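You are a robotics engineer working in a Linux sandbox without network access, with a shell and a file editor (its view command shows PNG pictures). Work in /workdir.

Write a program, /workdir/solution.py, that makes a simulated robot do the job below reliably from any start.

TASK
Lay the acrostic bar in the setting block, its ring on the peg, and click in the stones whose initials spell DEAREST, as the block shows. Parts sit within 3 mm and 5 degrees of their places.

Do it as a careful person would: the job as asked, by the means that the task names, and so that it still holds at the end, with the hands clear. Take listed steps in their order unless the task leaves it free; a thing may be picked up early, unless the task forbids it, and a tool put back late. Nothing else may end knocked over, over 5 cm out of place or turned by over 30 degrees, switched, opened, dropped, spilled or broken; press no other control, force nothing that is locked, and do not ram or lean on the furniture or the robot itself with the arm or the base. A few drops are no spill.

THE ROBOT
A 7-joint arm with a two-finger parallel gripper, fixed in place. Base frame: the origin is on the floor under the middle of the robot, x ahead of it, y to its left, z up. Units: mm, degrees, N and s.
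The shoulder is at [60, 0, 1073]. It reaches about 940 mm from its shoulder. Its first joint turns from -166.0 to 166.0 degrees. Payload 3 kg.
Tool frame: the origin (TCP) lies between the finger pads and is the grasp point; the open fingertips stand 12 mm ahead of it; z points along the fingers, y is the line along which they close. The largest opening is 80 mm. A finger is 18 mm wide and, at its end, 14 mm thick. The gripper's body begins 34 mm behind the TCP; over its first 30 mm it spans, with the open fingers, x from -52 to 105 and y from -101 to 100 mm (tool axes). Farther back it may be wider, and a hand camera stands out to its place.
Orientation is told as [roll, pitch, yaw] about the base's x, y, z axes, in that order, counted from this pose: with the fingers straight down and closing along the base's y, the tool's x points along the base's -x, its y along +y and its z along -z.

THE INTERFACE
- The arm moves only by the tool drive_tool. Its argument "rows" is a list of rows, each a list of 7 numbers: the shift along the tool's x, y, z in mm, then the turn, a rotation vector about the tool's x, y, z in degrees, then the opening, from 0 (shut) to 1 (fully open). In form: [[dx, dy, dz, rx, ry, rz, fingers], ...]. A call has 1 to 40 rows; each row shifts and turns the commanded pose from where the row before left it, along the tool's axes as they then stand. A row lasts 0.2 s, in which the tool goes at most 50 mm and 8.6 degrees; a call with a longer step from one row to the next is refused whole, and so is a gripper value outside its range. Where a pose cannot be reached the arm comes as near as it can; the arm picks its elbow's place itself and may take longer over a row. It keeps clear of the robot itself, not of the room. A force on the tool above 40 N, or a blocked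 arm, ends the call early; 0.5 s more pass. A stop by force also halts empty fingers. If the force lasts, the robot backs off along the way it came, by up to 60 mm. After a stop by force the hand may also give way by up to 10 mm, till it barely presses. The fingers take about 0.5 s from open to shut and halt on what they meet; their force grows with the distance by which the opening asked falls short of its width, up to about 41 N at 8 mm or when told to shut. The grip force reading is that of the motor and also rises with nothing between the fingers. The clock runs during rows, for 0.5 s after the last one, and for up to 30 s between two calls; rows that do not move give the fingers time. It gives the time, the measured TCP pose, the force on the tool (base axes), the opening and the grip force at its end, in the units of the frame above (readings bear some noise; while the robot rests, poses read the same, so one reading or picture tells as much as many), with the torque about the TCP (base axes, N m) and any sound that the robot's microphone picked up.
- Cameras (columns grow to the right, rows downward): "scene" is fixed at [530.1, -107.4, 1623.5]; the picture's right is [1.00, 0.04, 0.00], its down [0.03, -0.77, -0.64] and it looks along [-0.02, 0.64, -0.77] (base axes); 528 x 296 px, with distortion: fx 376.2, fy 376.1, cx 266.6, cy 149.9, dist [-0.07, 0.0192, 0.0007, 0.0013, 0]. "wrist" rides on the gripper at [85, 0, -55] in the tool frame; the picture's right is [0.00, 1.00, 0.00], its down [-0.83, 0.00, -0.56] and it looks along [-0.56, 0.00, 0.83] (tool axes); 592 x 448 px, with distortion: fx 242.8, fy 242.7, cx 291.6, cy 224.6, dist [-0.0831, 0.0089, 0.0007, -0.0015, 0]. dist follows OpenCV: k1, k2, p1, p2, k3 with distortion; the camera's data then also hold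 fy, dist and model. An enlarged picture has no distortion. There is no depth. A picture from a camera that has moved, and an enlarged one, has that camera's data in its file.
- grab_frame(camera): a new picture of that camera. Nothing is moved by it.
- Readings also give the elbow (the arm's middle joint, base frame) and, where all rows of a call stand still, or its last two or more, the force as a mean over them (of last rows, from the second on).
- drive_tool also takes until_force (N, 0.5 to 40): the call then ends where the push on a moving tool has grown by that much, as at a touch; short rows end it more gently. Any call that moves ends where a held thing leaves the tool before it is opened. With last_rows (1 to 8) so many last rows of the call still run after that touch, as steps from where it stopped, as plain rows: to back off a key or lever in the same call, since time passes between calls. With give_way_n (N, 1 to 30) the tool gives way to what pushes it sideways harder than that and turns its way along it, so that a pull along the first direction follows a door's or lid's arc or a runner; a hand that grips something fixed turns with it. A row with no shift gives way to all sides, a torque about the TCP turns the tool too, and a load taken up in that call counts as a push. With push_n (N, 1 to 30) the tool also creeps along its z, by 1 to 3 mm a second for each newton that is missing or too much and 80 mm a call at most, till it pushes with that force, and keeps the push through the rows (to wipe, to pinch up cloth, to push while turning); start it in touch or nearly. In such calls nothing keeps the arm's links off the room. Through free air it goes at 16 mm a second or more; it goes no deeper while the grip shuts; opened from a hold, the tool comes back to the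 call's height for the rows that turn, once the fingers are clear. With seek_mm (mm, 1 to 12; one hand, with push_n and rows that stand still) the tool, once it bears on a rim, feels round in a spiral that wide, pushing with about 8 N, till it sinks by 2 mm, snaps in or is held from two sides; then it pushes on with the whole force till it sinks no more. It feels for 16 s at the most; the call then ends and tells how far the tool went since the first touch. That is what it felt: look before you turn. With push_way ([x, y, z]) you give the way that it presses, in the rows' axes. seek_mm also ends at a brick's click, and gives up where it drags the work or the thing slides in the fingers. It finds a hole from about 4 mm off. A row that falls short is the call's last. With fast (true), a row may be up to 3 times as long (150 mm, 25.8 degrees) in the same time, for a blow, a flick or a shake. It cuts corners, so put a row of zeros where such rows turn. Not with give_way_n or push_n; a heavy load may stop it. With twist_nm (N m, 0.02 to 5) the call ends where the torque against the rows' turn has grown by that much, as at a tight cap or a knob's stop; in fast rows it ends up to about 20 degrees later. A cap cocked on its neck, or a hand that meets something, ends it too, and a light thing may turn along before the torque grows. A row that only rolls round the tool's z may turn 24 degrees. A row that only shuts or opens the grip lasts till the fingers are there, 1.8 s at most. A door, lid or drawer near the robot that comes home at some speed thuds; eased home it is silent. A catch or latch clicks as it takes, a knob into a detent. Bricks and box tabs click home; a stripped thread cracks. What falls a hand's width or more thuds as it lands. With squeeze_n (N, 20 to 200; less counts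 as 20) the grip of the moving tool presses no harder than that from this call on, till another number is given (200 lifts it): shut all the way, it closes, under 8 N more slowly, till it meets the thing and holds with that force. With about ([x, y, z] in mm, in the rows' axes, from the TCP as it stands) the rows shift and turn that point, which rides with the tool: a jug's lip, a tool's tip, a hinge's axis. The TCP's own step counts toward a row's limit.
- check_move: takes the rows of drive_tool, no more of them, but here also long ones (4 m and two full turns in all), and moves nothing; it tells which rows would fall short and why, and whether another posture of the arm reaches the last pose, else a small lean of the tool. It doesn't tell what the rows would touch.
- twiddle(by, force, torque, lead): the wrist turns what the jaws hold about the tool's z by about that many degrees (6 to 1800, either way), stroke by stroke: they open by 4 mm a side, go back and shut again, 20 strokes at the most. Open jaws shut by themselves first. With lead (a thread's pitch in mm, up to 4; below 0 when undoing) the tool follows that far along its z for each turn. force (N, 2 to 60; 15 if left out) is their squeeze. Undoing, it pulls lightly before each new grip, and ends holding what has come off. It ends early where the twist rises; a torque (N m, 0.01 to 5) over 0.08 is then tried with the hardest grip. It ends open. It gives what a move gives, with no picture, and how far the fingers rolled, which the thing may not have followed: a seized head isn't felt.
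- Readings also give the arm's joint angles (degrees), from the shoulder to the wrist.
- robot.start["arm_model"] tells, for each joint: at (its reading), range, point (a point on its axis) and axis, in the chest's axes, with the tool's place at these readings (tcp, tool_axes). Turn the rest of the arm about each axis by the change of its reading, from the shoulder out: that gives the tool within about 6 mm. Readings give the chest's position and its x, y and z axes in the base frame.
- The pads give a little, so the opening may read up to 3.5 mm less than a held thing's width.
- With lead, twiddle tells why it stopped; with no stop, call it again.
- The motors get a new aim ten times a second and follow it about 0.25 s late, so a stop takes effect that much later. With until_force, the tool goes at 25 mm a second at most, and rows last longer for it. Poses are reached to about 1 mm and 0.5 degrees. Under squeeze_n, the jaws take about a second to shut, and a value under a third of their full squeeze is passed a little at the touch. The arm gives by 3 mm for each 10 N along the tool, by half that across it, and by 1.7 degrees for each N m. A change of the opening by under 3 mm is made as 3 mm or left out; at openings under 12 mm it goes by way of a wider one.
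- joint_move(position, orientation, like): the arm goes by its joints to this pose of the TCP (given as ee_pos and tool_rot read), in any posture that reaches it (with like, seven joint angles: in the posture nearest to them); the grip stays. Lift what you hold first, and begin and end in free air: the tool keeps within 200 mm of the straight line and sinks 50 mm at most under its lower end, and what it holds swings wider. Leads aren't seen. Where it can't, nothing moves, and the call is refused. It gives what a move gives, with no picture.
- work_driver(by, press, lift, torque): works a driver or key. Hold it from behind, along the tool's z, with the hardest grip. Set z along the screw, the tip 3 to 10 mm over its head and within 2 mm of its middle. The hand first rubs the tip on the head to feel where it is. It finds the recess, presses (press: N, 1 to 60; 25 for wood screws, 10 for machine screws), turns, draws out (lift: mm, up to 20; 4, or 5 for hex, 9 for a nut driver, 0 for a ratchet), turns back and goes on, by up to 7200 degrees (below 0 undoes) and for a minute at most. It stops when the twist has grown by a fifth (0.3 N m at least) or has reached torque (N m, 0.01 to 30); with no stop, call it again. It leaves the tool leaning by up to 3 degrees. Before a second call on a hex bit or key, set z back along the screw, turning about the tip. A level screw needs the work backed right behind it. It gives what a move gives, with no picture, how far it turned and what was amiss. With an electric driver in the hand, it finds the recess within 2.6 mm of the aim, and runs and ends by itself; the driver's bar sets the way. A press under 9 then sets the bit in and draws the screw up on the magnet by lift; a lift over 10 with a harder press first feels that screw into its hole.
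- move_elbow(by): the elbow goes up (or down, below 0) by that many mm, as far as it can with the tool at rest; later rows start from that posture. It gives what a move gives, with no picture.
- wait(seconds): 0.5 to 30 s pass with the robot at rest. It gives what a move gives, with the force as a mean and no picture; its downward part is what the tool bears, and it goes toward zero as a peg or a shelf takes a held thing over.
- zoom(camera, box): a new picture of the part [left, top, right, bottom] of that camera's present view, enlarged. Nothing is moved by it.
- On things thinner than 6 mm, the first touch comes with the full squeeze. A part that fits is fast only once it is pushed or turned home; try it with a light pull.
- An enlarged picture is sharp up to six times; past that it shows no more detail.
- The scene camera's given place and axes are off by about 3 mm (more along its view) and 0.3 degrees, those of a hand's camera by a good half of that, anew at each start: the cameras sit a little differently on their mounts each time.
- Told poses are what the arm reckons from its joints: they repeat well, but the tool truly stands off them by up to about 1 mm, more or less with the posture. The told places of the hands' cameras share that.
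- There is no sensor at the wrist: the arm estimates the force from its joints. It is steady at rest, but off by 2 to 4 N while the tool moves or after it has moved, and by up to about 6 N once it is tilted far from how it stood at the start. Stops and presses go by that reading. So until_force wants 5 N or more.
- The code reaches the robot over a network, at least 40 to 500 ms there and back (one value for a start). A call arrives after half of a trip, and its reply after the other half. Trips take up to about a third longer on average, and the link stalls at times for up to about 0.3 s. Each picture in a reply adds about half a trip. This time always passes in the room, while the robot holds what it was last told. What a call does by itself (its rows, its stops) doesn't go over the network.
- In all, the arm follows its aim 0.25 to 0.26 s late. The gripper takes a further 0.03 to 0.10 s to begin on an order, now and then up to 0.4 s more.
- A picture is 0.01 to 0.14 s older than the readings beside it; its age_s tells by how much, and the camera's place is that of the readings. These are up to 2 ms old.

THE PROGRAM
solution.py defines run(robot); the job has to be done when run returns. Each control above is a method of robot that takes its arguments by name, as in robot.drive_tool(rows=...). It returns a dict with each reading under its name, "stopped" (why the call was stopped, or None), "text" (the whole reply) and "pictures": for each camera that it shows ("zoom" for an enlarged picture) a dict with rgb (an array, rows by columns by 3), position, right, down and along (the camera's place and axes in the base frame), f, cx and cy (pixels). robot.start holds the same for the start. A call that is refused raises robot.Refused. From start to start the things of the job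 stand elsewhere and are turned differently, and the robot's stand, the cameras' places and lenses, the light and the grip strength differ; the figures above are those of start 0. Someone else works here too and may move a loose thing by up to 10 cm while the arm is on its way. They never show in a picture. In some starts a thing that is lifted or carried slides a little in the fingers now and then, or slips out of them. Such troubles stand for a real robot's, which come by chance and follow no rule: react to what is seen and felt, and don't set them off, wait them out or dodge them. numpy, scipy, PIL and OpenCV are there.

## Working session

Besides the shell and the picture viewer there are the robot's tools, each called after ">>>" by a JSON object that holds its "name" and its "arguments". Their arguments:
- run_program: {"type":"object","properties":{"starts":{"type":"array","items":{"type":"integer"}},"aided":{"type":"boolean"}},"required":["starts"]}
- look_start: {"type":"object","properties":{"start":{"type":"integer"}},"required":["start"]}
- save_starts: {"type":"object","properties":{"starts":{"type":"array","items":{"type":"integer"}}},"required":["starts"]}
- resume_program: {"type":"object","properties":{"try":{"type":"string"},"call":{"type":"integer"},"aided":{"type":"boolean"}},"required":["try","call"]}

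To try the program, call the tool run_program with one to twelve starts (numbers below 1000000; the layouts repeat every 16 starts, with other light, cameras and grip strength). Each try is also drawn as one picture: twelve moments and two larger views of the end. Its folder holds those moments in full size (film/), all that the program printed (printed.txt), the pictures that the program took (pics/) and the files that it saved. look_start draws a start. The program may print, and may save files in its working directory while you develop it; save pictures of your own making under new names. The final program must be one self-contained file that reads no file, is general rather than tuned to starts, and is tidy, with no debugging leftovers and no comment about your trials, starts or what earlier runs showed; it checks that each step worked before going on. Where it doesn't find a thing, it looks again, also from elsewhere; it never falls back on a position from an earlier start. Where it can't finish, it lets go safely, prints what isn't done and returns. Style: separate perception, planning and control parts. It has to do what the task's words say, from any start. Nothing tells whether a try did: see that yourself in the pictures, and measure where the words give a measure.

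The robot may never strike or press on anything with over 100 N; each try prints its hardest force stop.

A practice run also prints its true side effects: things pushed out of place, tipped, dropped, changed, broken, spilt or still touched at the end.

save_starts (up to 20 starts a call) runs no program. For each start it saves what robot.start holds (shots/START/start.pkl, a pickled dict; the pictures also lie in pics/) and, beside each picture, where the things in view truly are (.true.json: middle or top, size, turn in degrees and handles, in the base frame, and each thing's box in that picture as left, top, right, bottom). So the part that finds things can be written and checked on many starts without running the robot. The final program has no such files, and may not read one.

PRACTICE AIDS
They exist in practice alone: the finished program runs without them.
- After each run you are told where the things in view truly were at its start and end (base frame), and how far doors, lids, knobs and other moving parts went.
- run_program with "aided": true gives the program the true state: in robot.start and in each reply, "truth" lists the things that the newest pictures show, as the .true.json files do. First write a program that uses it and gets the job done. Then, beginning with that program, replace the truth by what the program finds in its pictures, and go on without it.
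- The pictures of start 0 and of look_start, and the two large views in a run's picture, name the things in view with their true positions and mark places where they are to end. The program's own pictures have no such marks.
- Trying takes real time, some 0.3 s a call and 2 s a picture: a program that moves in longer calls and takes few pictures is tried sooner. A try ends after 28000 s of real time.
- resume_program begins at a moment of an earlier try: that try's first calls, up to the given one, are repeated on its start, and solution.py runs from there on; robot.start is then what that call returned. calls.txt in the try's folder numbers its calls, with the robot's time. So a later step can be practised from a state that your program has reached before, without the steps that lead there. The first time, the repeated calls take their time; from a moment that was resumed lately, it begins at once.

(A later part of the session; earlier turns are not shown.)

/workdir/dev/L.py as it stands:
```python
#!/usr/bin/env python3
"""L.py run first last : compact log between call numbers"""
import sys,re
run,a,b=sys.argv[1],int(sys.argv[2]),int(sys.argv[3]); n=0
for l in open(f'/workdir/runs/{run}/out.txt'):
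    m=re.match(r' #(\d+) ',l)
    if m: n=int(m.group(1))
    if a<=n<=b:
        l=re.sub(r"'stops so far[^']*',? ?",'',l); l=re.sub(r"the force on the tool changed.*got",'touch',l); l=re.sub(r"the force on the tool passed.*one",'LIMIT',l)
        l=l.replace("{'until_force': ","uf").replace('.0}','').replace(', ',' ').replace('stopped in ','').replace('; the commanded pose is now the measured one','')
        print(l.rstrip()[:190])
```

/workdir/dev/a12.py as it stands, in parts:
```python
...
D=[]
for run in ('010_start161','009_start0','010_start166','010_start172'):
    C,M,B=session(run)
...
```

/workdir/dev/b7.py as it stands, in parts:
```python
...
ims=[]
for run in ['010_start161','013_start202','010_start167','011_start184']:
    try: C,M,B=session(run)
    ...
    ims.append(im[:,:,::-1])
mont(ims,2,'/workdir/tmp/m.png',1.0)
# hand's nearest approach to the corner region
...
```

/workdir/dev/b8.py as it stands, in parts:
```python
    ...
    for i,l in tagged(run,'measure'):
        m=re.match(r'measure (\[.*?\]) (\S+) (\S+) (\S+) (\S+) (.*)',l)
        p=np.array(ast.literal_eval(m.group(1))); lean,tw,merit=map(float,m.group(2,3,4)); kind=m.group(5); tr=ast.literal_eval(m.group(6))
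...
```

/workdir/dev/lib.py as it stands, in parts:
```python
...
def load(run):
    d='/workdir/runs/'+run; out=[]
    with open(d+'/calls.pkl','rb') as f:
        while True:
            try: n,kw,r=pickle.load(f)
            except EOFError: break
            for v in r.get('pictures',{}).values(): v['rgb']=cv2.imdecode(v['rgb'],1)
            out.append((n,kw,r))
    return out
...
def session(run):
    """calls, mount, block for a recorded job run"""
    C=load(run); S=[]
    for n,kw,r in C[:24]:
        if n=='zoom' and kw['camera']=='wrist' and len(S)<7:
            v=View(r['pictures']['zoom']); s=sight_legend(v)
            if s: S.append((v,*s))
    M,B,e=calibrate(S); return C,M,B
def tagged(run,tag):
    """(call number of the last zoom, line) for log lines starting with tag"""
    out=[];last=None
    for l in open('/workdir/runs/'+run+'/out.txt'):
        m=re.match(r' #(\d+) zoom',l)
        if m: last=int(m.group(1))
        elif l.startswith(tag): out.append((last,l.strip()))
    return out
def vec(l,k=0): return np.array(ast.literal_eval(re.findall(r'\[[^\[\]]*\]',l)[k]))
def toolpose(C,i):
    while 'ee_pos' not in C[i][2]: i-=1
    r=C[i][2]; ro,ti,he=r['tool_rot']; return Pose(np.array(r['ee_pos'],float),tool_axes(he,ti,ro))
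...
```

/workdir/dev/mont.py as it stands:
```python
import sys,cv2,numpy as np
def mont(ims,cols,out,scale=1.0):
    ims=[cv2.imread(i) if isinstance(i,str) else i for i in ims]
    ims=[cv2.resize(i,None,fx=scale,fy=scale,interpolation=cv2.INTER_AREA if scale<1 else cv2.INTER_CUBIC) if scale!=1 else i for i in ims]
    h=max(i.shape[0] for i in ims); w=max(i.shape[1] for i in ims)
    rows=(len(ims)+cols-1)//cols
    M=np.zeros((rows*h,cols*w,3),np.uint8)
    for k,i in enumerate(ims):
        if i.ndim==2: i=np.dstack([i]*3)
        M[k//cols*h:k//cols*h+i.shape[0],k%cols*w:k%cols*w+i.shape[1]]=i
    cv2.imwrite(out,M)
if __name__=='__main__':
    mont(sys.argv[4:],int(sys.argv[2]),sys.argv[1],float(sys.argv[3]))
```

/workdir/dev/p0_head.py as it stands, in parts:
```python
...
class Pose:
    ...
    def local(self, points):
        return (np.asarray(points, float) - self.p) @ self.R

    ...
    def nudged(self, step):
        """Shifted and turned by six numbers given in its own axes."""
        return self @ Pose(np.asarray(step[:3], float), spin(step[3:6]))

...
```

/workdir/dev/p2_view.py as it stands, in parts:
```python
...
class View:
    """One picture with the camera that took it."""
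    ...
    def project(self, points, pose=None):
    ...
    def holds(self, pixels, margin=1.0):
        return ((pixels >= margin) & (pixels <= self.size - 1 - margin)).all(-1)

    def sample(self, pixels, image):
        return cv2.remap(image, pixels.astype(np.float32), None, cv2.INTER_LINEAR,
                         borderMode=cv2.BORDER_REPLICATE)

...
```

>>> {"name": "run_program", "arguments": {"starts": [208,209,210,211,212,213,214,215,216,217,218,219]}}

```text
start 208: the program ran to its end; ended at 338 s after 179 calls; force stops 0; side effects: none; picture: runs/014_start208/film.png
truly, at the start (base frame, mm): acrostic bar middle [558.0, 490.0, 774.0], turned -44.0 degrees; sapphire stone middle [367.0, 632.0, 769.0], turned 108.0 degrees; emerald stone middle [483.0, 613.0, 769.0], turned 119.0 degrees; ruby stone middle [695.0, 380.0, 769.0], turned 138.0 degrees; topaz stone middle [406.0, 702.0, 769.0], turned 84.0 degrees; diamond stone middle [720.0, 296.0, 769.0], turned 155.0 degrees; emerald stone middle [759.0, 426.0, 769.0], turned 170.0 degrees; amethyst stone middle [782.0, 345.0, 769.0], turned 49.0 degrees
truly, at the end (base frame, mm): acrostic bar middle [625.0, 559.0, 781.0], turned -45.0 degrees; sapphire stone middle [664.0, 519.0, 788.0], turned 90.0 degrees; emerald stone middle [648.0, 536.0, 788.0], turned 101.0 degrees; ruby stone middle [632.0, 552.0, 788.0], turned 149.0 degrees; topaz stone middle [681.0, 503.0, 788.0], turned 66.0 degrees; diamond stone middle [583.0, 601.0, 788.0], turned -162.0 degrees; emerald stone middle [599.0, 585.0, 788.0], turned 150.0 degrees; amethyst stone middle [616.0, 568.0, 788.0], turned 51.0 degrees
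truly, parts that move: punch drawer slides from 0 (shut) to 135 (open) mm: 0 at the start, 0 to 0 on the way, 0 at the end; punch lever turns from -18 (shut) to 8 (open) degrees: -18 at the start, -18 to -18 on the way, -18 at the end; punch ram slides from -18 (shut) to 8 (open) mm: -17.6 at the start, -17.6 to -17.6 on the way, -17.6 at the end
The bar is laid and spells DEAREST.

start 209: the program ran to its end; ended at 431 s after 266 calls; force stops 0; side effects: none; picture: runs/014_start209/film.png
truly, at the start (base frame, mm): acrostic bar middle [555.0, 511.0, 774.0], turned -46.0 degrees; sapphire stone middle [471.0, 443.0, 769.0], turned 79.0 degrees; emerald stone middle [673.0, 413.0, 769.0], turned 2.0 degrees; ruby stone middle [485.0, 709.0, 769.0], turned -152.0 degrees; topaz stone middle [756.0, 421.0, 769.0], turned -109.0 degrees; diamond stone middle [678.0, 278.0, 769.0], turned -109.0 degrees; emerald stone middle [699.0, 336.0, 769.0], turned -106.0 degrees; amethyst stone middle [552.0, 347.0, 769.0], turned -12.0 degrees; jet stone middle [445.0, 528.0, 774.0], turned -45.0 degrees; stone stand middle [518.0, 448.0, 765.0], turned -45.0 degrees
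truly, at the end (base frame, mm): acrostic bar middle [625.0, 558.0, 781.0], turned -45.0 degrees; sapphire stone middle [664.0, 519.0, 788.0], turned 97.0 degrees; emerald stone middle [647.0, 536.0, 788.0], turned 10.0 degrees; ruby stone middle [631.0, 552.0, 788.0], turned 143.0 degrees; topaz stone middle [680.0, 503.0, 788.0], turned -138.0 degrees; diamond stone middle [582.0, 601.0, 788.0], turned -66.0 degrees; emerald stone middle [599.0, 584.0, 788.0], turned -91.0 degrees; amethyst stone middle [615.0, 568.0, 788.0], turned 71.0 degrees; jet stone middle [445.0, 528.0, 774.0], turned -45.0 degrees; stone stand middle [518.0, 448.0, 765.0], turned -45.0 degrees
truly, parts that move: punch drawer slides from 0 (shut) to 135 (open) mm: 0 at the start, 0 to 0 on the way, 0 at the end; punch lever turns from -18 (shut) to 8 (open) degrees: -18 at the start, -18 to -18 on the way, -18 at the end; punch ram slides from -18 (shut) to 8 (open) mm: -17.6 at the start, -17.6 to -17.6 on the way, -17.6 at the end
The bar is laid and spells DEAREST.

start 210: the program ran to its end; ended at 287 s after 188 calls; force stops 0; side effects: none; picture: runs/014_start210/film.png
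truly, at the start (base frame, mm): acrostic bar middle [621.0, 433.0, 774.0], turned -51.0 degrees; sapphire stone middle [464.0, 605.0, 769.0], turned -29.0 degrees; emerald stone middle [521.0, 646.0, 769.0], turned -108.0 degrees; ruby stone middle [669.0, 238.0, 769.0], turned 141.0 degrees; topaz stone middle [494.0, 536.0, 769.0], turned -59.0 degrees; diamond stone middle [516.0, 598.0, 769.0], turned -70.0 degrees; emerald stone middle [762.0, 335.0, 769.0], turned -50.0 degrees; amethyst stone middle [723.0, 300.0, 769.0], turned -124.0 degrees; coral stone middle [608.0, 365.0, 774.0], turned -45.0 degrees
truly, at the end (base frame, mm): acrostic bar middle [660.0, 523.0, 781.0], turned -45.0 degrees; sapphire stone middle [699.0, 484.0, 788.0], turned -43.0 degrees; emerald stone middle [683.0, 500.0, 788.0], turned -124.0 degrees; ruby stone middle [667.0, 516.0, 788.0], turned 164.0 degrees; topaz stone middle [716.0, 468.0, 788.0], turned 97.0 degrees; diamond stone middle [618.0, 565.0, 788.0], turned -36.0 degrees; emerald stone middle [634.0, 549.0, 788.0], turned -38.0 degrees; amethyst stone middle [650.0, 533.0, 788.0], turned -101.0 degrees; coral stone middle [608.0, 365.0, 774.0], turned -45.0 degrees
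truly, parts that move: punch drawer slides from 0 (shut) to 135 (open) mm: 0 at the start, 0 to 0 on the way, 0 at the end; punch lever turns from -18 (shut) to 8 (open) degrees: -18 at the start, -18 to -18 on the way, -18 at the end; punch ram slides from -18 (shut) to 8 (open) mm: -17.6 at the start, -17.6 to -17.6 on the way, -17.6 at the end
Setback: stopped in row 9: the held thing left the tool; the commanded pose is now the measured one
The bar is laid and spells DEAREST.

start 211: the program ran to its end; ended at 319 s after 175 calls; force stops 0; side effects: none; picture: runs/014_start211/film.png
truly, at the start (base frame, mm): acrostic bar middle [631.0, 476.0, 774.0], turned -44.0 degrees; sapphire stone middle [451.0, 632.0, 769.0], turned 165.0 degrees; emerald stone middle [533.0, 634.0, 769.0], turned 24.0 degrees; ruby stone middle [543.0, 431.0, 769.0], turned -69.0 degrees; topaz stone middle [522.0, 582.0, 769.0], turned 177.0 degrees; diamond stone middle [419.0, 577.0, 769.0], turned -50.0 degrees; emerald stone middle [730.0, 402.0, 769.0], turned -170.0 degrees; amethyst stone middle [819.0, 329.0, 769.0], turned -169.0 degrees
truly, at the end (base frame, mm): acrostic bar middle [695.0, 560.0, 781.0], turned -45.0 degrees; sapphire stone middle [734.0, 521.0, 788.0], turned 155.0 degrees; emerald stone middle [718.0, 537.0, 788.0], turned 22.0 degrees; ruby stone middle [702.0, 553.0, 788.0], turned -91.0 degrees; topaz stone middle [751.0, 505.0, 788.0], turned 163.0 degrees; diamond stone middle [653.0, 602.0, 788.0], turned -39.0 degrees; emerald stone middle [669.0, 586.0, 788.0], turned -160.0 degrees; amethyst stone middle [686.0, 570.0, 788.0], turned -160.0 degrees
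truly, parts that move: punch drawer slides from 0 (shut) to 135 (open) mm: 0 at the start, 0 to 0 on the way, 0 at the end; punch lever turns from -18 (shut) to 8 (open) degrees: -18 at the start, -18 to -18 on the way, -18 at the end; punch ram slides from -18 (shut) to 8 (open) mm: -17.6 at the start, -17.6 to -17.6 on the way, -17.6 at the end
The bar is laid and spells DEAREST.

start 212: the program ran to its end; ended at 521 s after 272 calls; force stops 0; side effects: none; picture: runs/014_start212/film.png
truly, at the start (base frame, mm): acrostic bar middle [377.0, 536.0, 774.0], turned -44.0 degrees; sapphire stone middle [282.0, 647.0, 769.0], turned 17.0 degrees; emerald stone middle [475.0, 424.0, 769.0], turned -69.0 degrees; ruby stone middle [521.0, 412.0, 769.0], turned 52.0 degrees; topaz stone middle [495.0, 298.0, 769.0], turned 20.0 degrees; diamond stone middle [241.0, 691.0, 769.0], turned 71.0 degrees; emerald stone middle [581.0, 355.0, 769.0], turned 73.0 degrees; amethyst stone middle [534.0, 333.0, 769.0], turned -168.0 degrees; coral stone middle [431.0, 400.0, 774.0], turned -45.0 degrees
truly, at the end (base frame, mm): acrostic bar middle [484.0, 560.0, 781.0], turned -45.0 degrees; sapphire stone middle [523.0, 521.0, 788.0], turned -12.0 degrees; emerald stone middle [458.0, 586.0, 788.0], turned 110.0 degrees; ruby stone middle [490.0, 553.0, 788.0], turned 46.0 degrees; topaz stone middle [539.0, 505.0, 788.0], turned 24.0 degrees; diamond stone middle [441.0, 602.0, 788.0], turned 40.0 degrees; emerald stone middle [501.0, 652.0, 768.0], turned 172.0 degrees; amethyst stone middle [474.0, 570.0, 788.0], turned -175.0 degrees; coral stone middle [431.0, 400.0, 774.0], turned -45.0 degrees
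truly, parts that move: punch drawer slides from 0 (shut) to 135 (open) mm: 0 at the start, 0 to 0 on the way, 0 at the end
Setback: stopped in row 13: the held thing left the tool; the commanded pose is now the measured one
Setback: the stone cannot be gripped where it lies
Setback: the stone cannot be gripped where it lies
Setback: the stone is not where it was
Setback: stopped in row 14: the held thing left the tool; the commanded pose is now the measured one
Setback: the stone cannot be gripped where it lies
Setback: the stone cannot be gripped where it lies
Setback: the stone cannot be gripped where it lies
Setback: the stone cannot be gripped where it lies
Setback: the stone cannot be gripped where it lies
Setback: the stone cannot be gripped where it lies
Setback: the stone cannot be gripped where it lies
Setback: the stone cannot be gripped where it lies
Setback: the stone cannot be gripped where it lies
Setback: the stone cannot be gripped where it lies
Setback: the stone cannot be gripped where it lies
Setback: the stone cannot be gripped where it lies
Setback: the stone cannot be gripped where it lies
Setback: the stone cannot be gripped where it lies
Setback: the stone cannot be gripped where it lies
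Setback: the stone cannot be gripped where it lies
Not done: the emerald in socket 5 has not clicked in.

start 213: the program ran to its end; ended at 257 s after 172 calls; force stops 0; side effects: none; picture: runs/014_start213/film.png
truly, at the start (base frame, mm): acrostic bar middle [540.0, 388.0, 774.0], turned -44.0 degrees; sapphire stone middle [453.0, 496.0, 769.0], turned -42.0 degrees; emerald stone middle [711.0, 324.0, 769.0], turned -110.0 degrees; ruby stone middle [728.0, 250.0, 769.0], turned 146.0 degrees; topaz stone middle [389.0, 561.0, 769.0], turned 6.0 degrees; diamond stone middle [303.0, 544.0, 769.0], turned -79.0 degrees; emerald stone middle [683.0, 169.0, 769.0], turned -6.0 degrees; amethyst stone middle [614.0, 274.0, 769.0], turned 37.0 degrees; jet stone middle [410.0, 422.0, 774.0], turned -45.0 degrees; stone stand middle [483.0, 342.0, 765.0], turned -45.0 degrees; coral stone middle [537.0, 294.0, 774.0], turned -45.0 degrees; bar rest middle [547.0, 381.0, 765.0], turned -44.0 degrees
truly, at the end (base frame, mm): acrostic bar middle [589.0, 453.0, 781.0], turned -45.0 degrees; sapphire stone middle [629.0, 414.0, 788.0], turned -64.0 degrees; emerald stone middle [612.0, 430.0, 788.0], turned -112.0 degrees; ruby stone middle [596.0, 446.0, 788.0], turned 157.0 degrees; topaz stone middle [645.0, 398.0, 788.0], turned -29.0 degrees; diamond stone middle [547.0, 495.0, 788.0], turned -112.0 degrees; emerald stone middle [563.0, 479.0, 788.0], turned 7.0 degrees; amethyst stone middle [580.0, 462.0, 788.0], turned -19.0 degrees; jet stone middle [410.0, 422.0, 774.0], turned -45.0 degrees; stone stand middle [483.0, 342.0, 765.0], turned -45.0 degrees; coral stone middle [537.0, 294.0, 774.0], turned -45.0 degrees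; bar rest middle [547.0, 381.0, 765.0], turned -44.0 degrees
truly, parts that move: punch drawer slides from 0 (shut) to 135 (open) mm: 0 at the start, 0 to 0 on the way, 0 at the end; punch lever turns from -18 (shut) to 8 (open) degrees: -18 at the start, -18 to -18 on the way, -18 at the end; punch ram slides from -18 (shut) to 8 (open) mm: -17.6 at the start, -17.6 to -17.6 on the way, -17.6 at the end
The bar is laid and spells DEAREST.

start 214: the program ran to its end; ended at 321 s after 180 calls; force stops 2, the hardest at 47 N; side effects: none; picture: runs/014_start214/film.png
truly, at the start (base frame, mm): acrostic bar middle [603.0, 434.0, 774.0], turned -43.0 degrees; sapphire stone middle [562.0, 570.0, 769.0], turned 104.0 degrees; emerald stone middle [606.0, 321.0, 768.0], turned 7.0 degrees; ruby stone middle [526.0, 533.0, 769.0], turned -48.0 degrees; topaz stone middle [561.0, 655.0, 769.0], turned -166.0 degrees; diamond stone middle [834.0, 314.0, 769.0], turned 129.0 degrees; emerald stone middle [706.0, 360.0, 769.0], turned -103.0 degrees; amethyst stone middle [749.0, 230.0, 769.0], turned 20.0 degrees
truly, at the end (base frame, mm): acrostic bar middle [696.0, 489.0, 781.0], turned -45.0 degrees; sapphire stone middle [735.0, 450.0, 788.0], turned 99.0 degrees; emerald stone middle [670.0, 515.0, 788.0], turned 116.0 degrees; ruby stone middle [702.0, 483.0, 788.0], turned -49.0 degrees; topaz stone middle [751.0, 434.0, 788.0], turned 153.0 degrees; diamond stone middle [653.0, 531.0, 788.0], turned 102.0 degrees; emerald stone middle [719.0, 466.0, 788.0], turned -70.0 degrees; amethyst stone middle [686.0, 499.0, 788.0], turned 45.0 degrees
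truly, parts that move: punch drawer slides from 0 (shut) to 135 (open) mm: 0 at the start, 0 to 0 on the way, 0 at the end; punch lever turns from -18 (shut) to 8 (open) degrees: -18 at the start, -18 to -18 on the way, -18 at the end; punch ram slides from -18 (shut) to 8 (open) mm: -17.6 at the start, -17.6 to -17.6 on the way, -17.6 at the end
The bar is laid and spells DEAREST.

start 215: the program ran to its end; ended at 350 s after 215 calls; force stops 0; side effects: none; picture: runs/014_start215/film.png
truly, at the start (base frame, mm): acrostic bar middle [569.0, 573.0, 774.0], turned -47.0 degrees; sapphire stone middle [391.0, 733.0, 769.0], turned 19.0 degrees; emerald stone middle [695.0, 450.0, 769.0], turned -50.0 degrees; ruby stone middle [828.0, 441.0, 769.0], turned -159.0 degrees; topaz stone middle [720.0, 370.0, 769.0], turned 21.0 degrees; diamond stone middle [425.0, 553.0, 769.0], turned 58.0 degrees; emerald stone middle [721.0, 516.0, 769.0], turned -60.0 degrees; amethyst stone middle [520.0, 751.0, 769.0], turned -47.0 degrees
truly, at the end (base frame, mm): acrostic bar middle [625.0, 631.0, 781.0], turned -45.0 degrees; sapphire stone middle [664.0, 592.0, 788.0], turned -3.0 degrees; emerald stone middle [598.0, 657.0, 788.0], turned -39.0 degrees; ruby stone middle [631.0, 624.0, 788.0], turned 162.0 degrees; topaz stone middle [680.0, 576.0, 788.0], turned 39.0 degrees; diamond stone middle [582.0, 673.0, 788.0], turned -44.0 degrees; emerald stone middle [647.0, 608.0, 788.0], turned -89.0 degrees; amethyst stone middle [615.0, 641.0, 788.0], turned -96.0 degrees
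truly, parts that move: punch drawer slides from 0 (shut) to 135 (open) mm: 0 at the start, 0 to 0 on the way, 0 at the end; punch lever turns from -18 (shut) to 8 (open) degrees: -18 at the start, -18 to -18 on the way, -18 at the end; punch ram slides from -18 (shut) to 8 (open) mm: -17.6 at the start, -17.6 to -17.6 on the way, -17.6 at the end
The bar is laid and spells DEAREST.

start 216: the program ran to its end; ended at 308 s after 171 calls; force stops 0; side effects: none; picture: runs/014_start216/film.png
truly, at the start (base frame, mm): acrostic bar middle [496.0, 579.0, 774.0], turned -46.0 degrees; sapphire stone middle [280.0, 711.0, 769.0], turned 139.0 degrees; emerald stone middle [267.0, 663.0, 769.0], turned -43.0 degrees; ruby stone middle [680.0, 448.0, 769.0], turned 95.0 degrees; topaz stone middle [609.0, 447.0, 769.0], turned -175.0 degrees; diamond stone middle [400.0, 739.0, 769.0], turned 127.0 degrees; emerald stone middle [424.0, 469.0, 769.0], turned -5.0 degrees; amethyst stone middle [340.0, 715.0, 769.0], turned -166.0 degrees; coral stone middle [502.0, 471.0, 774.0], turned -45.0 degrees; stone stand middle [448.0, 518.0, 765.0], turned -45.0 degrees; bar rest middle [503.0, 572.0, 765.0], turned -46.0 degrees; jet stone middle [375.0, 598.0, 774.0], turned -45.0 degrees; setting block middle [548.0, 619.0, 773.0], turned -45.0 degrees
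truly, at the end (base frame, mm): acrostic bar middle [554.0, 630.0, 781.0], turned -45.0 degrees; sapphire stone middle [593.0, 591.0, 788.0], turned 116.0 degrees; emerald stone middle [528.0, 656.0, 788.0], turned -62.0 degrees; ruby stone middle [560.0, 623.0, 788.0], turned 103.0 degrees; topaz stone middle [609.0, 574.0, 788.0], turned -170.0 degrees; diamond stone middle [511.0, 672.0, 788.0], turned 101.0 degrees; emerald stone middle [576.0, 607.0, 788.0], turned -2.0 degrees; amethyst stone middle [544.0, 639.0, 788.0], turned -180.0 degrees; coral stone middle [502.0, 471.0, 774.0], turned -45.0 degrees; stone stand middle [448.0, 518.0, 765.0], turned -45.0 degrees; bar rest middle [502.0, 572.0, 765.0], turned -46.0 degrees; jet stone middle [375.0, 598.0, 774.0], turned -45.0 degrees; setting block middle [548.0, 619.0, 773.0], turned -45.0 degrees
truly, parts that move: punch drawer slides from 0 (shut) to 135 (open) mm: 0 at the start, 0 to 0 on the way, 0 at the end
The bar is laid and spells DEAREST.

start 217: the program ran to its end; ended at 298 s after 173 calls; force stops 1, the hardest at 40 N; side effects: none; picture: runs/014_start217/film.png
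truly, at the start (base frame, mm): acrostic bar middle [550.0, 505.0, 774.0], turned -37.0 degrees; sapphire stone middle [461.0, 594.0, 769.0], turned 160.0 degrees; emerald stone middle [391.0, 651.0, 769.0], turned 57.0 degrees; ruby stone middle [569.0, 346.0, 769.0], turned -133.0 degrees; topaz stone middle [729.0, 437.0, 769.0], turned 81.0 degrees; diamond stone middle [761.0, 412.0, 769.0], turned 177.0 degrees; emerald stone middle [705.0, 285.0, 769.0], turned 149.0 degrees; amethyst stone middle [669.0, 369.0, 769.0], turned -120.0 degrees; jet stone middle [445.0, 528.0, 774.0], turned -45.0 degrees
truly, at the end (base frame, mm): acrostic bar middle [624.0, 559.0, 781.0], turned -45.0 degrees; sapphire stone middle [664.0, 520.0, 788.0], turned 143.0 degrees; emerald stone middle [647.0, 536.0, 788.0], turned 39.0 degrees; ruby stone middle [631.0, 552.0, 788.0], turned 164.0 degrees; topaz stone middle [680.0, 503.0, 788.0], turned 83.0 degrees; diamond stone middle [582.0, 601.0, 788.0], turned 155.0 degrees; emerald stone middle [598.0, 585.0, 788.0], turned 175.0 degrees; amethyst stone middle [615.0, 568.0, 788.0], turned -118.0 degrees; jet stone middle [445.0, 528.0, 774.0], turned -45.0 degrees
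truly, parts that move: punch drawer slides from 0 (shut) to 135 (open) mm: 0 at the start, 0 to 0 on the way, 0 at the end; punch lever turns from -18 (shut) to 8 (open) degrees: -18 at the start, -18 to -18 on the way, -18 at the end; punch ram slides from -18 (shut) to 8 (open) mm: -17.6 at the start, -17.6 to -17.6 on the way, -17.6 at the end
The bar is laid and spells DEAREST.

start 218: the program ran to its end; ended at 319 s after 207 calls; force stops 0; side effects: none; picture: runs/014_start218/film.png
truly, at the start (base frame, mm): acrostic bar middle [525.0, 381.0, 774.0], turned -46.0 degrees; sapphire stone middle [673.0, 239.0, 769.0], turned 25.0 degrees; emerald stone middle [577.0, 235.0, 769.0], turned 154.0 degrees; ruby stone middle [391.0, 555.0, 769.0], turned 61.0 degrees; topaz stone middle [419.0, 615.0, 769.0], turned -144.0 degrees; diamond stone middle [390.0, 372.0, 769.0], turned -164.0 degrees; emerald stone middle [623.0, 263.0, 769.0], turned 23.0 degrees; amethyst stone middle [541.0, 218.0, 769.0], turned -140.0 degrees; coral stone middle [502.0, 330.0, 774.0], turned -45.0 degrees; stone stand middle [448.0, 377.0, 765.0], turned -45.0 degrees; bar rest middle [531.0, 374.0, 765.0], turned -46.0 degrees
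truly, at the end (base frame, mm): acrostic bar middle [555.0, 489.0, 781.0], turned -45.0 degrees; sapphire stone middle [594.0, 450.0, 788.0], turned 74.0 degrees; emerald stone middle [529.0, 515.0, 788.0], turned 146.0 degrees; ruby stone middle [561.0, 483.0, 788.0], turned 34.0 degrees; topaz stone middle [610.0, 434.0, 788.0], turned -178.0 degrees; diamond stone middle [512.0, 531.0, 788.0], turned 154.0 degrees; emerald stone middle [577.0, 466.0, 788.0], turned -117.0 degrees; amethyst stone middle [545.0, 499.0, 788.0], turned -117.0 degrees; coral stone middle [502.0, 330.0, 774.0], turned -45.0 degrees; stone stand middle [448.0, 377.0, 765.0], turned -45.0 degrees; bar rest middle [531.0, 374.0, 765.0], turned -46.0 degrees
truly, parts that move: punch drawer slides from 0 (shut) to 135 (open) mm: 0 at the start, 0 to 0 on the way, 0 at the end; punch lever turns from -18 (shut) to 8 (open) degrees: -18 at the start, -18 to -18 on the way, -18 at the end; punch ram slides from -18 (shut) to 8 (open) mm: -17.6 at the start, -17.6 to -17.6 on the way, -17.6 at the end
Setback: stopped in row 8: the held thing left the tool; the commanded pose is now the measured one
Setback: stopped in row 11: the held thing left the tool; the commanded pose is now the measured one
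The bar is laid and spells DEAREST.

start 219: the program ran to its end; ended at 262 s after 171 calls; force stops 0; side effects: none; picture: runs/014_start219/film.png
truly, at the start (base frame, mm): acrostic bar middle [586.0, 466.0, 774.0], turned -51.0 degrees; sapphire stone middle [571.0, 354.0, 769.0], turned 98.0 degrees; emerald stone middle [740.0, 386.0, 769.0], turned 118.0 degrees; ruby stone middle [531.0, 592.0, 769.0], turned -53.0 degrees; topaz stone middle [567.0, 631.0, 769.0], turned -45.0 degrees; diamond stone middle [737.0, 272.0, 769.0], turned -133.0 degrees; emerald stone middle [470.0, 652.0, 769.0], turned -4.0 degrees; amethyst stone middle [501.0, 410.0, 769.0], turned -128.0 degrees
truly, at the end (base frame, mm): acrostic bar middle [661.0, 523.0, 781.0], turned -45.0 degrees; sapphire stone middle [700.0, 484.0, 788.0], turned 48.0 degrees; emerald stone middle [635.0, 549.0, 788.0], turned 131.0 degrees; ruby stone middle [667.0, 517.0, 788.0], turned -60.0 degrees; topaz stone middle [716.0, 468.0, 788.0], turned -76.0 degrees; diamond stone middle [618.0, 565.0, 788.0], turned -101.0 degrees; emerald stone middle [684.0, 501.0, 788.0], turned -25.0 degrees; amethyst stone middle [651.0, 533.0, 788.0], turned 177.0 degrees
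truly, parts that move: punch drawer slides from 0 (shut) to 135 (open) mm: 0 at the start, 0 to 0 on the way, 0 at the end; punch lever turns from -18 (shut) to 8 (open) degrees: -18 at the start, -18 to -18 on the way, -18 at the end; punch ram slides from -18 (shut) to 8 (open) mm: -17.6 at the start, -17.6 to -17.6 on the way, -17.6 at the end
The bar is laid and spells DEAREST.
```

```bash
cd /workdir/dev; grep -n -v '^ #' ../runs/014_start212/out.txt | cut -c1-170 | sed -n '1,75p'
```

```text
18:calib 6 [-2.27, 0.23, -3.47] [463.8, 534.07, 778.46] -44.96 0.15
31:stand [-1.6, -122.46, -8.0] -0.03 0.77 0.51
32:survey [('sapphire', [-210.0, -51.0]), (None, [-270.0, -54.0]), (None, [-108.0, -120.0]), (None, [-130.0, -44.0]), (None, [188.0, -145.0]), (None, [70.0, -116.0]), ('a
35:study bar [377.63, 536.66, 773.48] -43.54 0.68 0.74 None
38:bar hover [377.07, 536.8, 773.28] -43.92 0.65 0.6 36.0 [15.0, -0.0, 7.4]
45:bar held [15.16, -0.37, 6.91] [15.24, 0.12, 7.74] [-0.25, 0.56, -0.0] 0.66
48:bar held [15.42, -0.4, 7.09] [15.16, -0.37, 6.91] [0.01, -0.07, 0.04] 0.67
51:bar release [135.09, -0.55, 0.0] 618.86 -0.89 [0.17, 0.2, -0.89]
56:bed view 0.93 [0.29, -0.1, -0.46]
57:check bar [[0.08, 0.21, -0.06], [0.09, 0.26, -1.43]] 0.52 0.75 None
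58:=== slot 0
61:measure [352.93, 582.57, 779.06] 89.03 135.95 0.22757193 diamond None
64:measure [343.72, 582.17, 779.06] 88.23 44.99 0.1552282 diamond None
69:measure [239.68, 691.47, 769.46] 0.42 61.02 0.73 diamond None
70:grasp [200.0, 5.0, 0.0] 622.66 5 True 23.0
73:measure [239.62, 691.61, 769.52] 0.58 28.65 0.8 diamond None
81:held [0.31, -0.16, 9.97] [0.23, 0.0, 9.8] 0.1 0.46
82:bar local [0.12, 0.32, -0.01] 0.44 [168.07, 5.0, 0.0] 621.88
85:entered [0.48, 0.08, 2.05]
90:set? [-0.39, 0.47, 0.37] 0.48 0.6 None
91:=== slot 1
94:measure [474.63, 424.4, 769.34] 0.42 30.56 0.78 emerald None
97:measure [580.56, 355.7, 769.41] 0.32 38.99 0.83 emerald None
98:grasp [150.0, 5.0, 0.0] 542.14 5 True 23.0
101:measure [580.86, 355.59, 769.44] 0.49 22.09 0.81 emerald None
107:SETBACK stopped in row 13: the held thing left the tool; the commanded pose is now the measured one 
110:measure [464.96, 587.74, 789.61] 5.45 104.59 0.37 topaz None
113:measure [470.64, 565.34, 788.98] 132.31 173.16 0.36 None None
118:measure [500.86, 651.22, 768.1] 91.06 -98.73 0.62 emerald None
119:SETBACK the stone cannot be gripped where it lies 
122:measure [499.88, 651.28, 768.04] 89.66 -98.18 0.74 emerald None
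123:SETBACK the stone cannot be gripped where it lies 
124:grasp [170.0, 5.0, 0.0] 503.3 5 True 23.0
127:measure [482.38, 431.48, 768.86] 129.37 147.11 0.07989605 None None
128:SETBACK the stone is not where it was 
131:measure [486.25, 441.01, 768.77] 127.09 116.77 0.08730869 None None
134:measure [492.35, 423.61, 768.18] 86.61 -135.06 0.12465406 diamond None
139:measure [511.17, 373.76, 768.4] 178.98 -7.52 0.69 None None
142:measure [494.93, 298.96, 769.44] 0.57 36.2 0.76 topaz None
143:grasp [50.0, 35.0, 0.0] 637.68 -13.0 False 23.0
146:measure [511.5, 372.51, 768.45] 179.52 92.05 0.77 None None
151:place [589.28, 370.62, 776.84] [170.31, -13.0, 0.0]
160:measure [582.27, 375.49, 768.55] 126.3 -163.5 0.64 None None
161:grasp [196.5, 25.0, 0.0] 499.88 -11.3 False 23.0
164:measure [582.4, 375.71, 768.51] 126.7 -167.35 0.65 None None
169:place [589.04, 370.66, 776.0] [170.31, -11.3, 0.0]
171:SETBACK stopped in row 14: the held thing left the tool; the commanded pose is now the measured one 
174:measure [585.12, 371.55, 768.02] 90.98 175.31 0.66 None None
177:measure [585.5, 370.98, 768.05] 89.4 175.27 0.62 emerald None
178:grasp [-4.73, -10.0, -0.0] 535.75 33.4 False 23.0
181:measure [585.58, 370.35, 767.84] 89.59 175.31 0.83 emerald None
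186:place [586.35, 372.8, 777.6] [35.31, 33.4, -0.0]
195:measure [583.86, 371.75, 768.56] 40.93 -145.1 0.7 emerald None
196:grasp [34.9, -10.93, 0.0] 521.35 30 True 23.0
199:measure [584.2, 371.52, 768.2] 41.54 -144.0 0.84 emerald None
207:held [-5.18, -0.41, 10.19] [-4.64, 0.0, 11.05] 0.16 0.77
208:bar local [-0.17, 0.17, -0.01] 0.48 [165.07, 30.0, 0.0] 601.03
211:entered [0.08, 0.18, 1.13]
216:set? [-0.16, 0.29, 0.04] 0.3 0.79 None
217:=== slot 2
220:measure [533.8, 333.6, 769.44] 0.63 34.57 0.82 amethyst None
221:grasp [160.0, 5.0, 0.0] 489.53 5 True 23.0
224:measure [533.72, 333.8, 769.54] 0.63 24.37 0.8 amethyst None
232:held [0.05, -0.23, 9.85] [0.23, 0.0, 9.8] 0.53 0.44
233:bar local [0.02, 0.49, -0.01] 0.51 [153.07, 5.0, 0.0] 617.03
236:entered [0.47, -0.39, 1.65]
242:set? [-0.11, 0.35, 0.38] 0.64 0.59 None
243:=== slot 3
246:measure [520.48, 412.76, 769.42] 0.32 54.66 0.78 ruby None
247:grasp [160.0, 5.0, 0.0] 529.55 5 True 23.0
250:measure [520.59, 412.76, 769.41] 0.45 31.17 0.81 ruby None
258:held [0.29, -0.25, 10.14] [0.23, 0.0, 9.8] 0.3 0.56
259:bar local [-0.04, 0.3, -0.0] 0.63 [153.07, 5.0, 0.0] 613.41
262:entered [-0.42, -0.04, 1.28]
268:set? [-0.33, 0.24, 0.53] 0.5 0.64 None
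```

```bash
cd /workdir/dev; cat > b10.py <<'E'
from lib import *
ims=[]
for run in ['010_start167','010_start172','011_start184','014_start216','014_start211','014_start213']:
    C,M,B=session(run)
    v=View(C[0][2]['pictures']['scene'])
    st=1.6
    xs=np.arange(-500,500,st); ys=np.arange(480,-40,-st)
    X,Y=np.meshgrid(xs,ys); cells=B(np.stack([X,Y,np.full_like(X,-18)],-1))
    px=v.project(cells); im=v.sample(px,v.rgb).copy(); im[~v.holds(px)]=0
    for y in range(0,500,100): cv2.line(im,(0,int((480-y)/st)),(700,int((480-y)/st)),(255,0,0),1)
    for x in range(-400,500,100): cv2.line(im,(int((x+500)/st),0),(int((x+500)/st),700),(255,0,0),1)
    cv2.putText(im,run[4:]+str(B.local(v.pose.p).round()),(5,320),0,0.5,(0,0,255),2)
    ims.append(im[:,:,::-1])
mont(ims,2,'/workdir/tmp/m.png',1.0)
E
python3 b10.py
```

```text
(no output)
```

View /workdir/tmp/m.png

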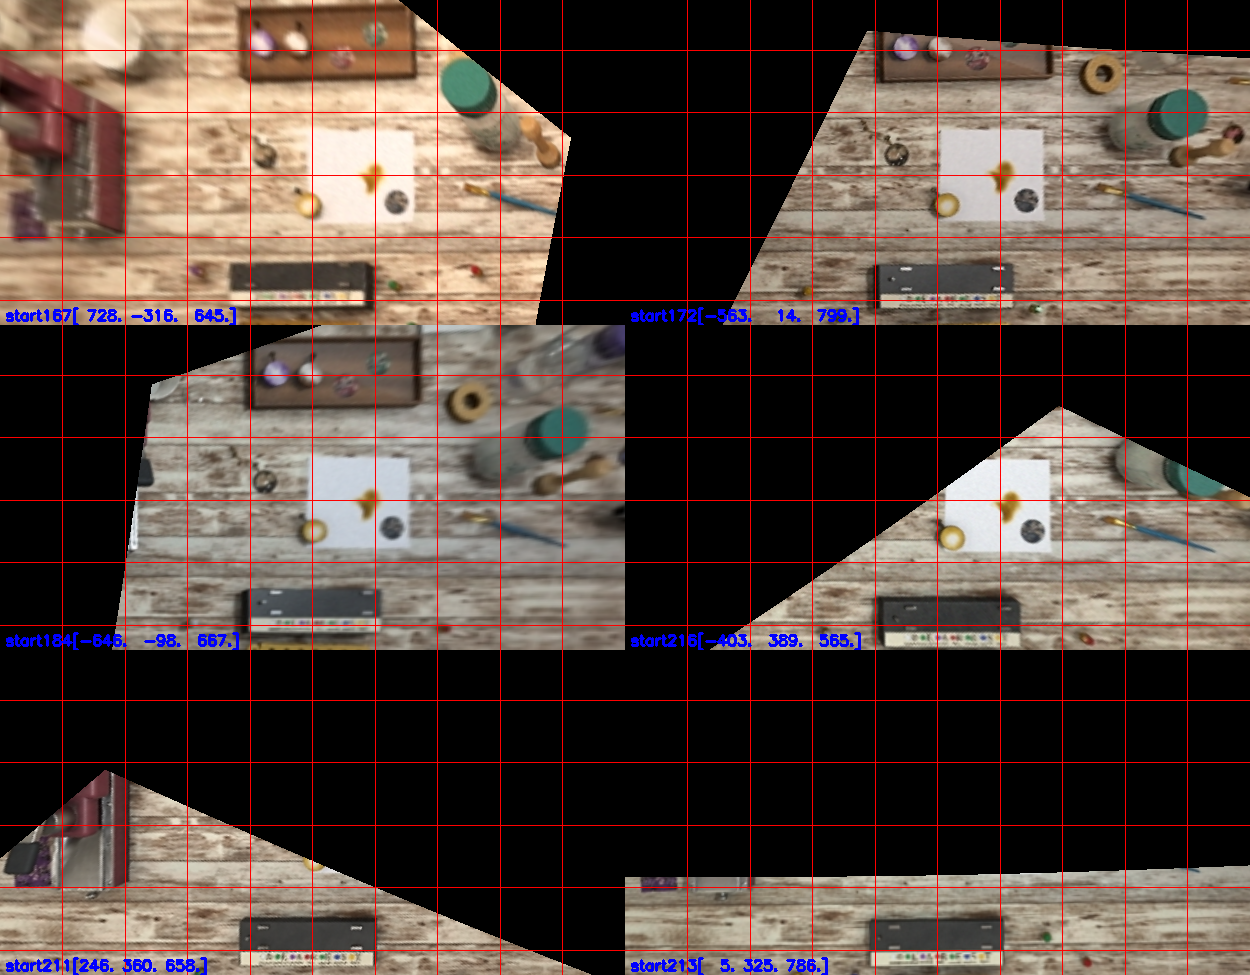

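```bash
cd /workdir/dev; cat > b11.py <<'E'
from lib import *
for f in sorted(glob.glob(sys.argv[1] if len(sys.argv)>1 else '/workdir/runs/01[1-9]_*/calls.pkl')):
    run=f.split('/')[-2]
    if 'left the tool' not in open(f.replace('calls.pkl','out.txt')).read(): continue
    try: C,M,B=session(run)
    except Exception: continue
    ms=tagged(run,'measure')
    for i,(n,kw,r) in enumerate(C):
        if r.get('stopped') and 'left the tool' in r['stopped']:
            row=int(re.search(r'row (\d+)',r['stopped']).group(1))
            T=toolpose(C,i-1); path=[T]
            for rw in kw['rows']: path.append(path[-1].nudged(rw[:6]))
            at=B.local(path[max(row-4,0)].p); end=B.local(r['ee_pos'])
            nxt=[(j,l) for j,l in ms if j>i and float(re.match(r'measure (\[.*?\]) (\S+) (\S+) (\S+)',l).group(4))>0.5][:1]
            w=C[i-1][2].get('width')
            if nxt:
                q=B.local(vec(nxt[0][1])); print(run,i,'w',w,'row',row,'/',len(path)-1,'from',B.local(path[0].p)[:2].round(),'slip~',at.round(),'stop',end[:2].round(),'lies',q.round(),'d',round(np.hypot(*(q-at)[:2])),nxt[0][1].split('] ')[1][:6],'calls',nxt[0][0]-i)
E
python3 b11.py
```

```text
011_start179 39 w 23.4 row 4 / 7 from [  2. -72.] slip~ [  2. -72.   6.] stop [  2. -72.] lies [-143.  -74.   -9.] d 146 0.19 1 calls 36
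011_start179 219 w 12.8 row 10 / 12 from [-143.  -76.] slip~ [-113.  -61.   45.] stop [-17. -13.] lies [-62. -35. -10.] d 57 39.55  calls 8
011_start181 67 w 13.2 row 13 / 13 from [-272. -108.] slip~ [-169.  -39.   43.] stop [-65.  31.] lies [-53.  35.  14.] d 137 90.12  calls 2
011_start181 130 w 13.4 row 8 / 14 from [140. -80.] slip~ [140. -80.  43.] stop [ 89. -45.] lies [145. -67. -10.] d 14 179.44 calls 8
011_start181 212 w 13.7 row 6 / 12 from [236. -15.] slip~ [236. -15.  22.] stop [216. -10.] lies [236.  -8. -10.] d 7 39.72  calls 4
013_start201 83 w 13.3 row 9 / 15 from [ 247. -106.] slip~ [ 247. -106.   44.] stop [158. -63.] lies [161. -72.  -9.] d 92 0.19 9 calls 2
013_start206 116 w 13.2 row 11 / 11 from [199.   1.] slip~ [134.  11.  43.] stop [ 3. 31.] lies [23. 23. 14.] d 112 91.41  calls 4
013_start206 176 w 13.5 row 8 / 12 from [ 224. -128.] slip~ [ 224. -128.   43.] stop [165. -75.] lies [ 233. -125.  -10.] d 10 178.83 calls 8
014_start210 162 w 13.5 row 9 / 12 from [-130.  -76.] slip~ [-130.  -76.   44.] stop [-18. -17.] lies [-72. -47. -10.] d 65 40.16  calls 8
014_start212 81 w 13.7 row 13 / 13 from [208. -43.] slip~ [83. -6. 44.] stop [-43.  30.] lies [-57. 109. -10.] d 181 91.06  calls 8
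014_start212 124 w 13.7 row 14 / 14 from [195. -29.] slip~ [200. -28.  41.] stop [203. -26.] lies [201. -29. -10.] d 2 90.98  calls 2
014_start218 127 w 13.6 row 8 / 11 from [203. -79.] slip~ [203. -79.  43.] stop [120. -26.] lies [164. -56. -10.] d 45 40.54  calls 8
014_start218 160 w 13.3 row 11 / 12 from [254. -59.] slip~ [196. -33.  43.] stop [98. 11.] lies [155. -13. -10.] d 46 39.43  calls 8
```

```bash
cd /workdir/dev; for r in 014_start214 014_start217 013_start203; do echo $r; n=$(grep -m1 'passed' ../runs/$r/out.txt | sed 's/^ #\([0-9]*\).*/\1/'); ./L.py $r $((n-3)) $((n+5)); done; grep -c '^grasp' ../runs/014_start209/out.txt; grep '^grasp\|^===' ../runs/014_start209/out.txt | cut -c1-80
```

```text
014_start214
 #99 2 uf8 [687.4 499.4 807.4] [0.2 15.2 165.1] w 13.8 23.4 F [0.5 0.0 0.8] t 169.4
 #100 11 uf8 [687.4 499.3 802.0] [-0.3 15.1 165.5] w 13.8 23.1 F [0.6 -0.1 1.0] t 171.8 ["row 8: touch"]
entered [0.07 -0.32 2.01]
 #101 24 uf19 [687.5 499.4 801.8] [-0.3 15.1 165.5] w 13.8 23.0 F [0.3 -0.7 4.0] t 175.5 ["row 14: touch"]
 #102 30 uf26 [687.3 498.9 799.1] [-0.6 15.5 165.4] w 14.1 22.2 F [-0.2 -1.1 4.4] t 180.5 ['heard: snap' 'row 21: LIMIT']
 #103 2  [687.2 498.8 799.2] [-0.6 15.5 165.4] w 18.1 0.1 F [-0.7 -0.6 0.8] t 182.2
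 #104 4  [687.8 499.0 822.0] [-0.7 15.5 165.4] w 18.0 0.1 F [-0.6 0.7 -1.3] t 183.8
 #105 zoom
set? [0.04 0.51 0.37] 0.62 0.67 None
=== slot 3
 #106 5  [521.4 533.8 834.6] [0.0 12.1 -170.9] w 59.5 0.0 F [-0.7 0.0 0.7] t 186.2
 #107 zoom
measure [525.62 534.74 770.42] 0.11 8.99 0.76 ruby None
grasp [170.0 15.0 0.0] 604.69 15 True 23.0
014_start217
 #130 2 uf8 [648.5 535.5 805.7] [0.2 15.0 161.7] w 13.5 28.8 F [-0.6 1.3 -0.8] t 212.9
 #131 11 uf8 [648.5 536.9 800.7] [0.1 15.0 162.2] w 13.5 29.1 F [-0.4 0.8 -0.2] t 215.4 ["row 8: touch"]
entered [0.2 0.67 1.04]
 #132 24 uf19 [648.2 536.9 800.7] [-0.2 15.2 162.1] w 13.5 29.0 F [-0.6 0.6 3.3] t 219.0 ["row 14: touch"]
 #133 30 uf26 [648.2 536.6 797.8] [-0.5 15.4 162.0] w 13.8 29.2 F [-0.8 0.1 2.5] t 224.2 ['heard: snap' 'row 22: LIMIT']
 #134 2  [648.7 536.6 798.0] [-0.5 15.4 162.0] w 19.0 0.0 F [-0.3 0.0 1.3] t 225.6
 #135 4  [648.4 537.3 820.4] [-0.5 15.4 162.0] w 19.0 0.0 F [-0.1 1.7 -0.9] t 227.1
 #136 zoom
set? [0.02 0.2 0.28] 0.15 0.7 None
=== slot 5
 #137 6  [455.7 590.6 834.2] [-0.2 12.4 -164.1] w 60.3 0.0 F [0.3 0.1 -2.1] t 229.4
 #138 zoom
measure [460.85 593.08 769.56] 0.28 2.74 0.77 sapphire None
grasp [180.0 15.0 0.0] 609.46 15 True 23.0
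013_start203
 #150 2 uf8 [699.5 483.7 808.7] [0.1 35.1 -62.9] w 13.7 25.6 F [-2.0 0.6 0.6] t 221.6
 #151 11 uf8 [699.8 484.0 803.2] [0.0 35.0 -62.9] w 13.7 26.0 F [-0.9 0.3 0.5] t 223.7 ["row 8: touch"]
entered [0.4 0.19 1.59]
 #152 24 uf19 [699.6 483.7 801.7] [0.4 35.2 -62.6] w 13.7 25.6 F [-1.2 0.3 1.6] t 226.9 ["row 13: touch"]
 #153 30 uf26 [700.2 483.5 799.7] [0.6 35.1 -62.5] w 13.9 26.0 F [-2.2 1.9 3.0] t 231.0 ['row 18: LIMIT']
 #154 2  [700.1 483.3 799.7] [0.5 35.1 -62.5] w 18.8 0.2 F [-1.9 1.1 1.5] t 232.6
 #155 4  [699.5 483.4 822.4] [0.5 35.1 -62.5] w 18.8 0.1 F [-0.4 1.0 -1.3] t 233.9
 #156 zoom
set? [0.32 -0.5 0.81] 0.29 0.82 ('sapph' [699.0 485.0 789.0] 0 175.0)
 #157 40  [703.9 488.4 821.0] [0.2 13.6 166.3] w 0.0 20.4 F [0.3 -1.3 1.2] t 243.2
 #158 6  [704.8 488.0 820.4] [0.1 10.0 -155.8] w 0.0 20.5 F [0.3 0.1 0.4] t 245.1
13
=== slot 0
grasp [140.0, 10.0, 0.0] 582.63 10 True 23.0
=== slot 1
grasp [150.0, 15.0, 0.0] 616.08 15 True 23.0
=== slot 2
grasp [210.0, 35.0, 0.0] 444.79 -13.0 False 23.0
grasp [186.09, 30.0, 0.0] 538.23 -11.61 False 23.0
grasp [160.65, 30.0, 0.0] 553.74 -13.63 False 23.0
grasp [161.63, 26.27, 0.0] 553.15 -15 True 23.0
=== slot 3
grasp [220.0, 20.0, 0.0] 688.76 20 True 23.0
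=== slot 4
grasp [150.0, 15.0, 0.0] 637.64 15 True 23.0
=== slot 5
grasp [63.17, 10.0, 0.0] 550.11 10 False 27.0
grasp [182.4, -10.0, 0.0] 644.64 33.72 False 23.0
grasp [160.15, -10.0, 0.0] 637.04 33.73 False 23.0
grasp [159.45, -15.87, 0.0] 653.96 25 True 23.0
=== slot 6
grasp [190.0, 15.0, 0.0] 688.78 15 True 23.0
```

```bash
cd /workdir; python3 - <<'E'
import glob,re
for f in sorted(glob.glob('runs/01[1-4]_*/out.txt')):
    out=[];g=None
    for l in open(f):
        m=re.search(r"until_force': ([\d.]+)\} \[.*?, .*?, (.*?)\] \[.*?\] w (\S+) (\S+)",l)
        if l.startswith('=== slot'): out.append('|')
        if m and (float(m.group(1))>10 or 'snap' in l):
            if float(m.group(3))>8: g=m.group(4)
            out.append(m.group(1)[:-2]+('s' if 'snap' in l else '')+('!' if 'passed' in l else '')+('p' if float(m.group(3))<8 else ''))
    print(f[5:-8],g,' '.join(out))
E
```

```text
011_start179 44.0 | 19s | 19s | 19 27s | 19 27s | 19s | 19 27s | 19 27s
011_start181 37.2 | 19s | 19s | 19s | 19s | 19 27s | 19 27s | 19s
011_start183 26.5 | 19 27s | | 19! 27! 33! 19sp | 19 27s | 19s | 19s | 19 27s
011_start184 41.2 | 19 27s | 19s | 19 27s | 19s | 19s | 19 27s | 19s
011_start189 27.2 | 19s | 19 27s | 19 27s | 19 27 33! 19sp | 19 27s | 19 27s | 19s
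011_start191 38.0 | 19 27s | 19 27s | 19 27s | 19s | 19 27s | 19s | 19 27s
013_start194 30.6 | 19s | 19s | 19s | 19s | 19s | 19s | 19s
013_start196 29.9 | 19s | 19 26s | 19s | 19 26s | 19s | 19s | 19s
013_start199 42.0 | 19 26s | 19s | 19s | 19 26s | 19s | 19s | 19s
013_start201 42.2 | 19s | 19s | 19 26s | 19 26s | 19s | 19s | 19s
013_start202 43.7 | 19s | 19 26s | 19s | 19s | 19s | 19 26s | 19s
013_start203 26.3 | 19s | 19 26s | 19s | 19s | 19s | 19 26! 24sp | 19s
013_start206 35.0 | 19 26s | 19s | 19s | 19s | 19 26s | 19 26s | 19s
014_start208 40.0 | 19 26s | 19s | 19 26s | 19s | 19 26s | 19 26s | 19s
014_start209 42.7 | 19s | 19 26s | 19 26s | 19s | 19 26s | 19s | 19 26s
014_start210 44.9 | 19s | 19s | 19s | 19 26s | 19s | 19s | 19s
014_start211 30.4 | 19s | 19s | 19s | 19 26 24sp | 19s | 19s | 19s
014_start212 24.6 | 19s | 19s | 19 26s | 19 26s | | 19 26 24sp | 19s
014_start213 41.8 | 19 26s | 19 26s | 19s | 19s | 19s | 19s | 19 26s
014_start214 22.6 | 19s | 19 26s | 19 26s! | 19 26s! | 19 26s | 19s | 19s
014_start215 44.7 | 19s | 19s | 19 26s | 19s | 19s | 19s | 19 26s
014_start216 31.1 | 19s | 19s | 19 26s | 19s | 19 26s | 19s | 19s
014_start217 29.0 | 19s | 19s | 19s | 19 26s | 19 26s! | 19 26s | 19 26s
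014_start218 31.9 | 19s | 19 26s | 19s | 19s | 19s | 19 26s | 19 26 24sp
014_start219 25.7 | 19s | 19s | 19s | 19 26s | 19 26s | 19s | 19s
```

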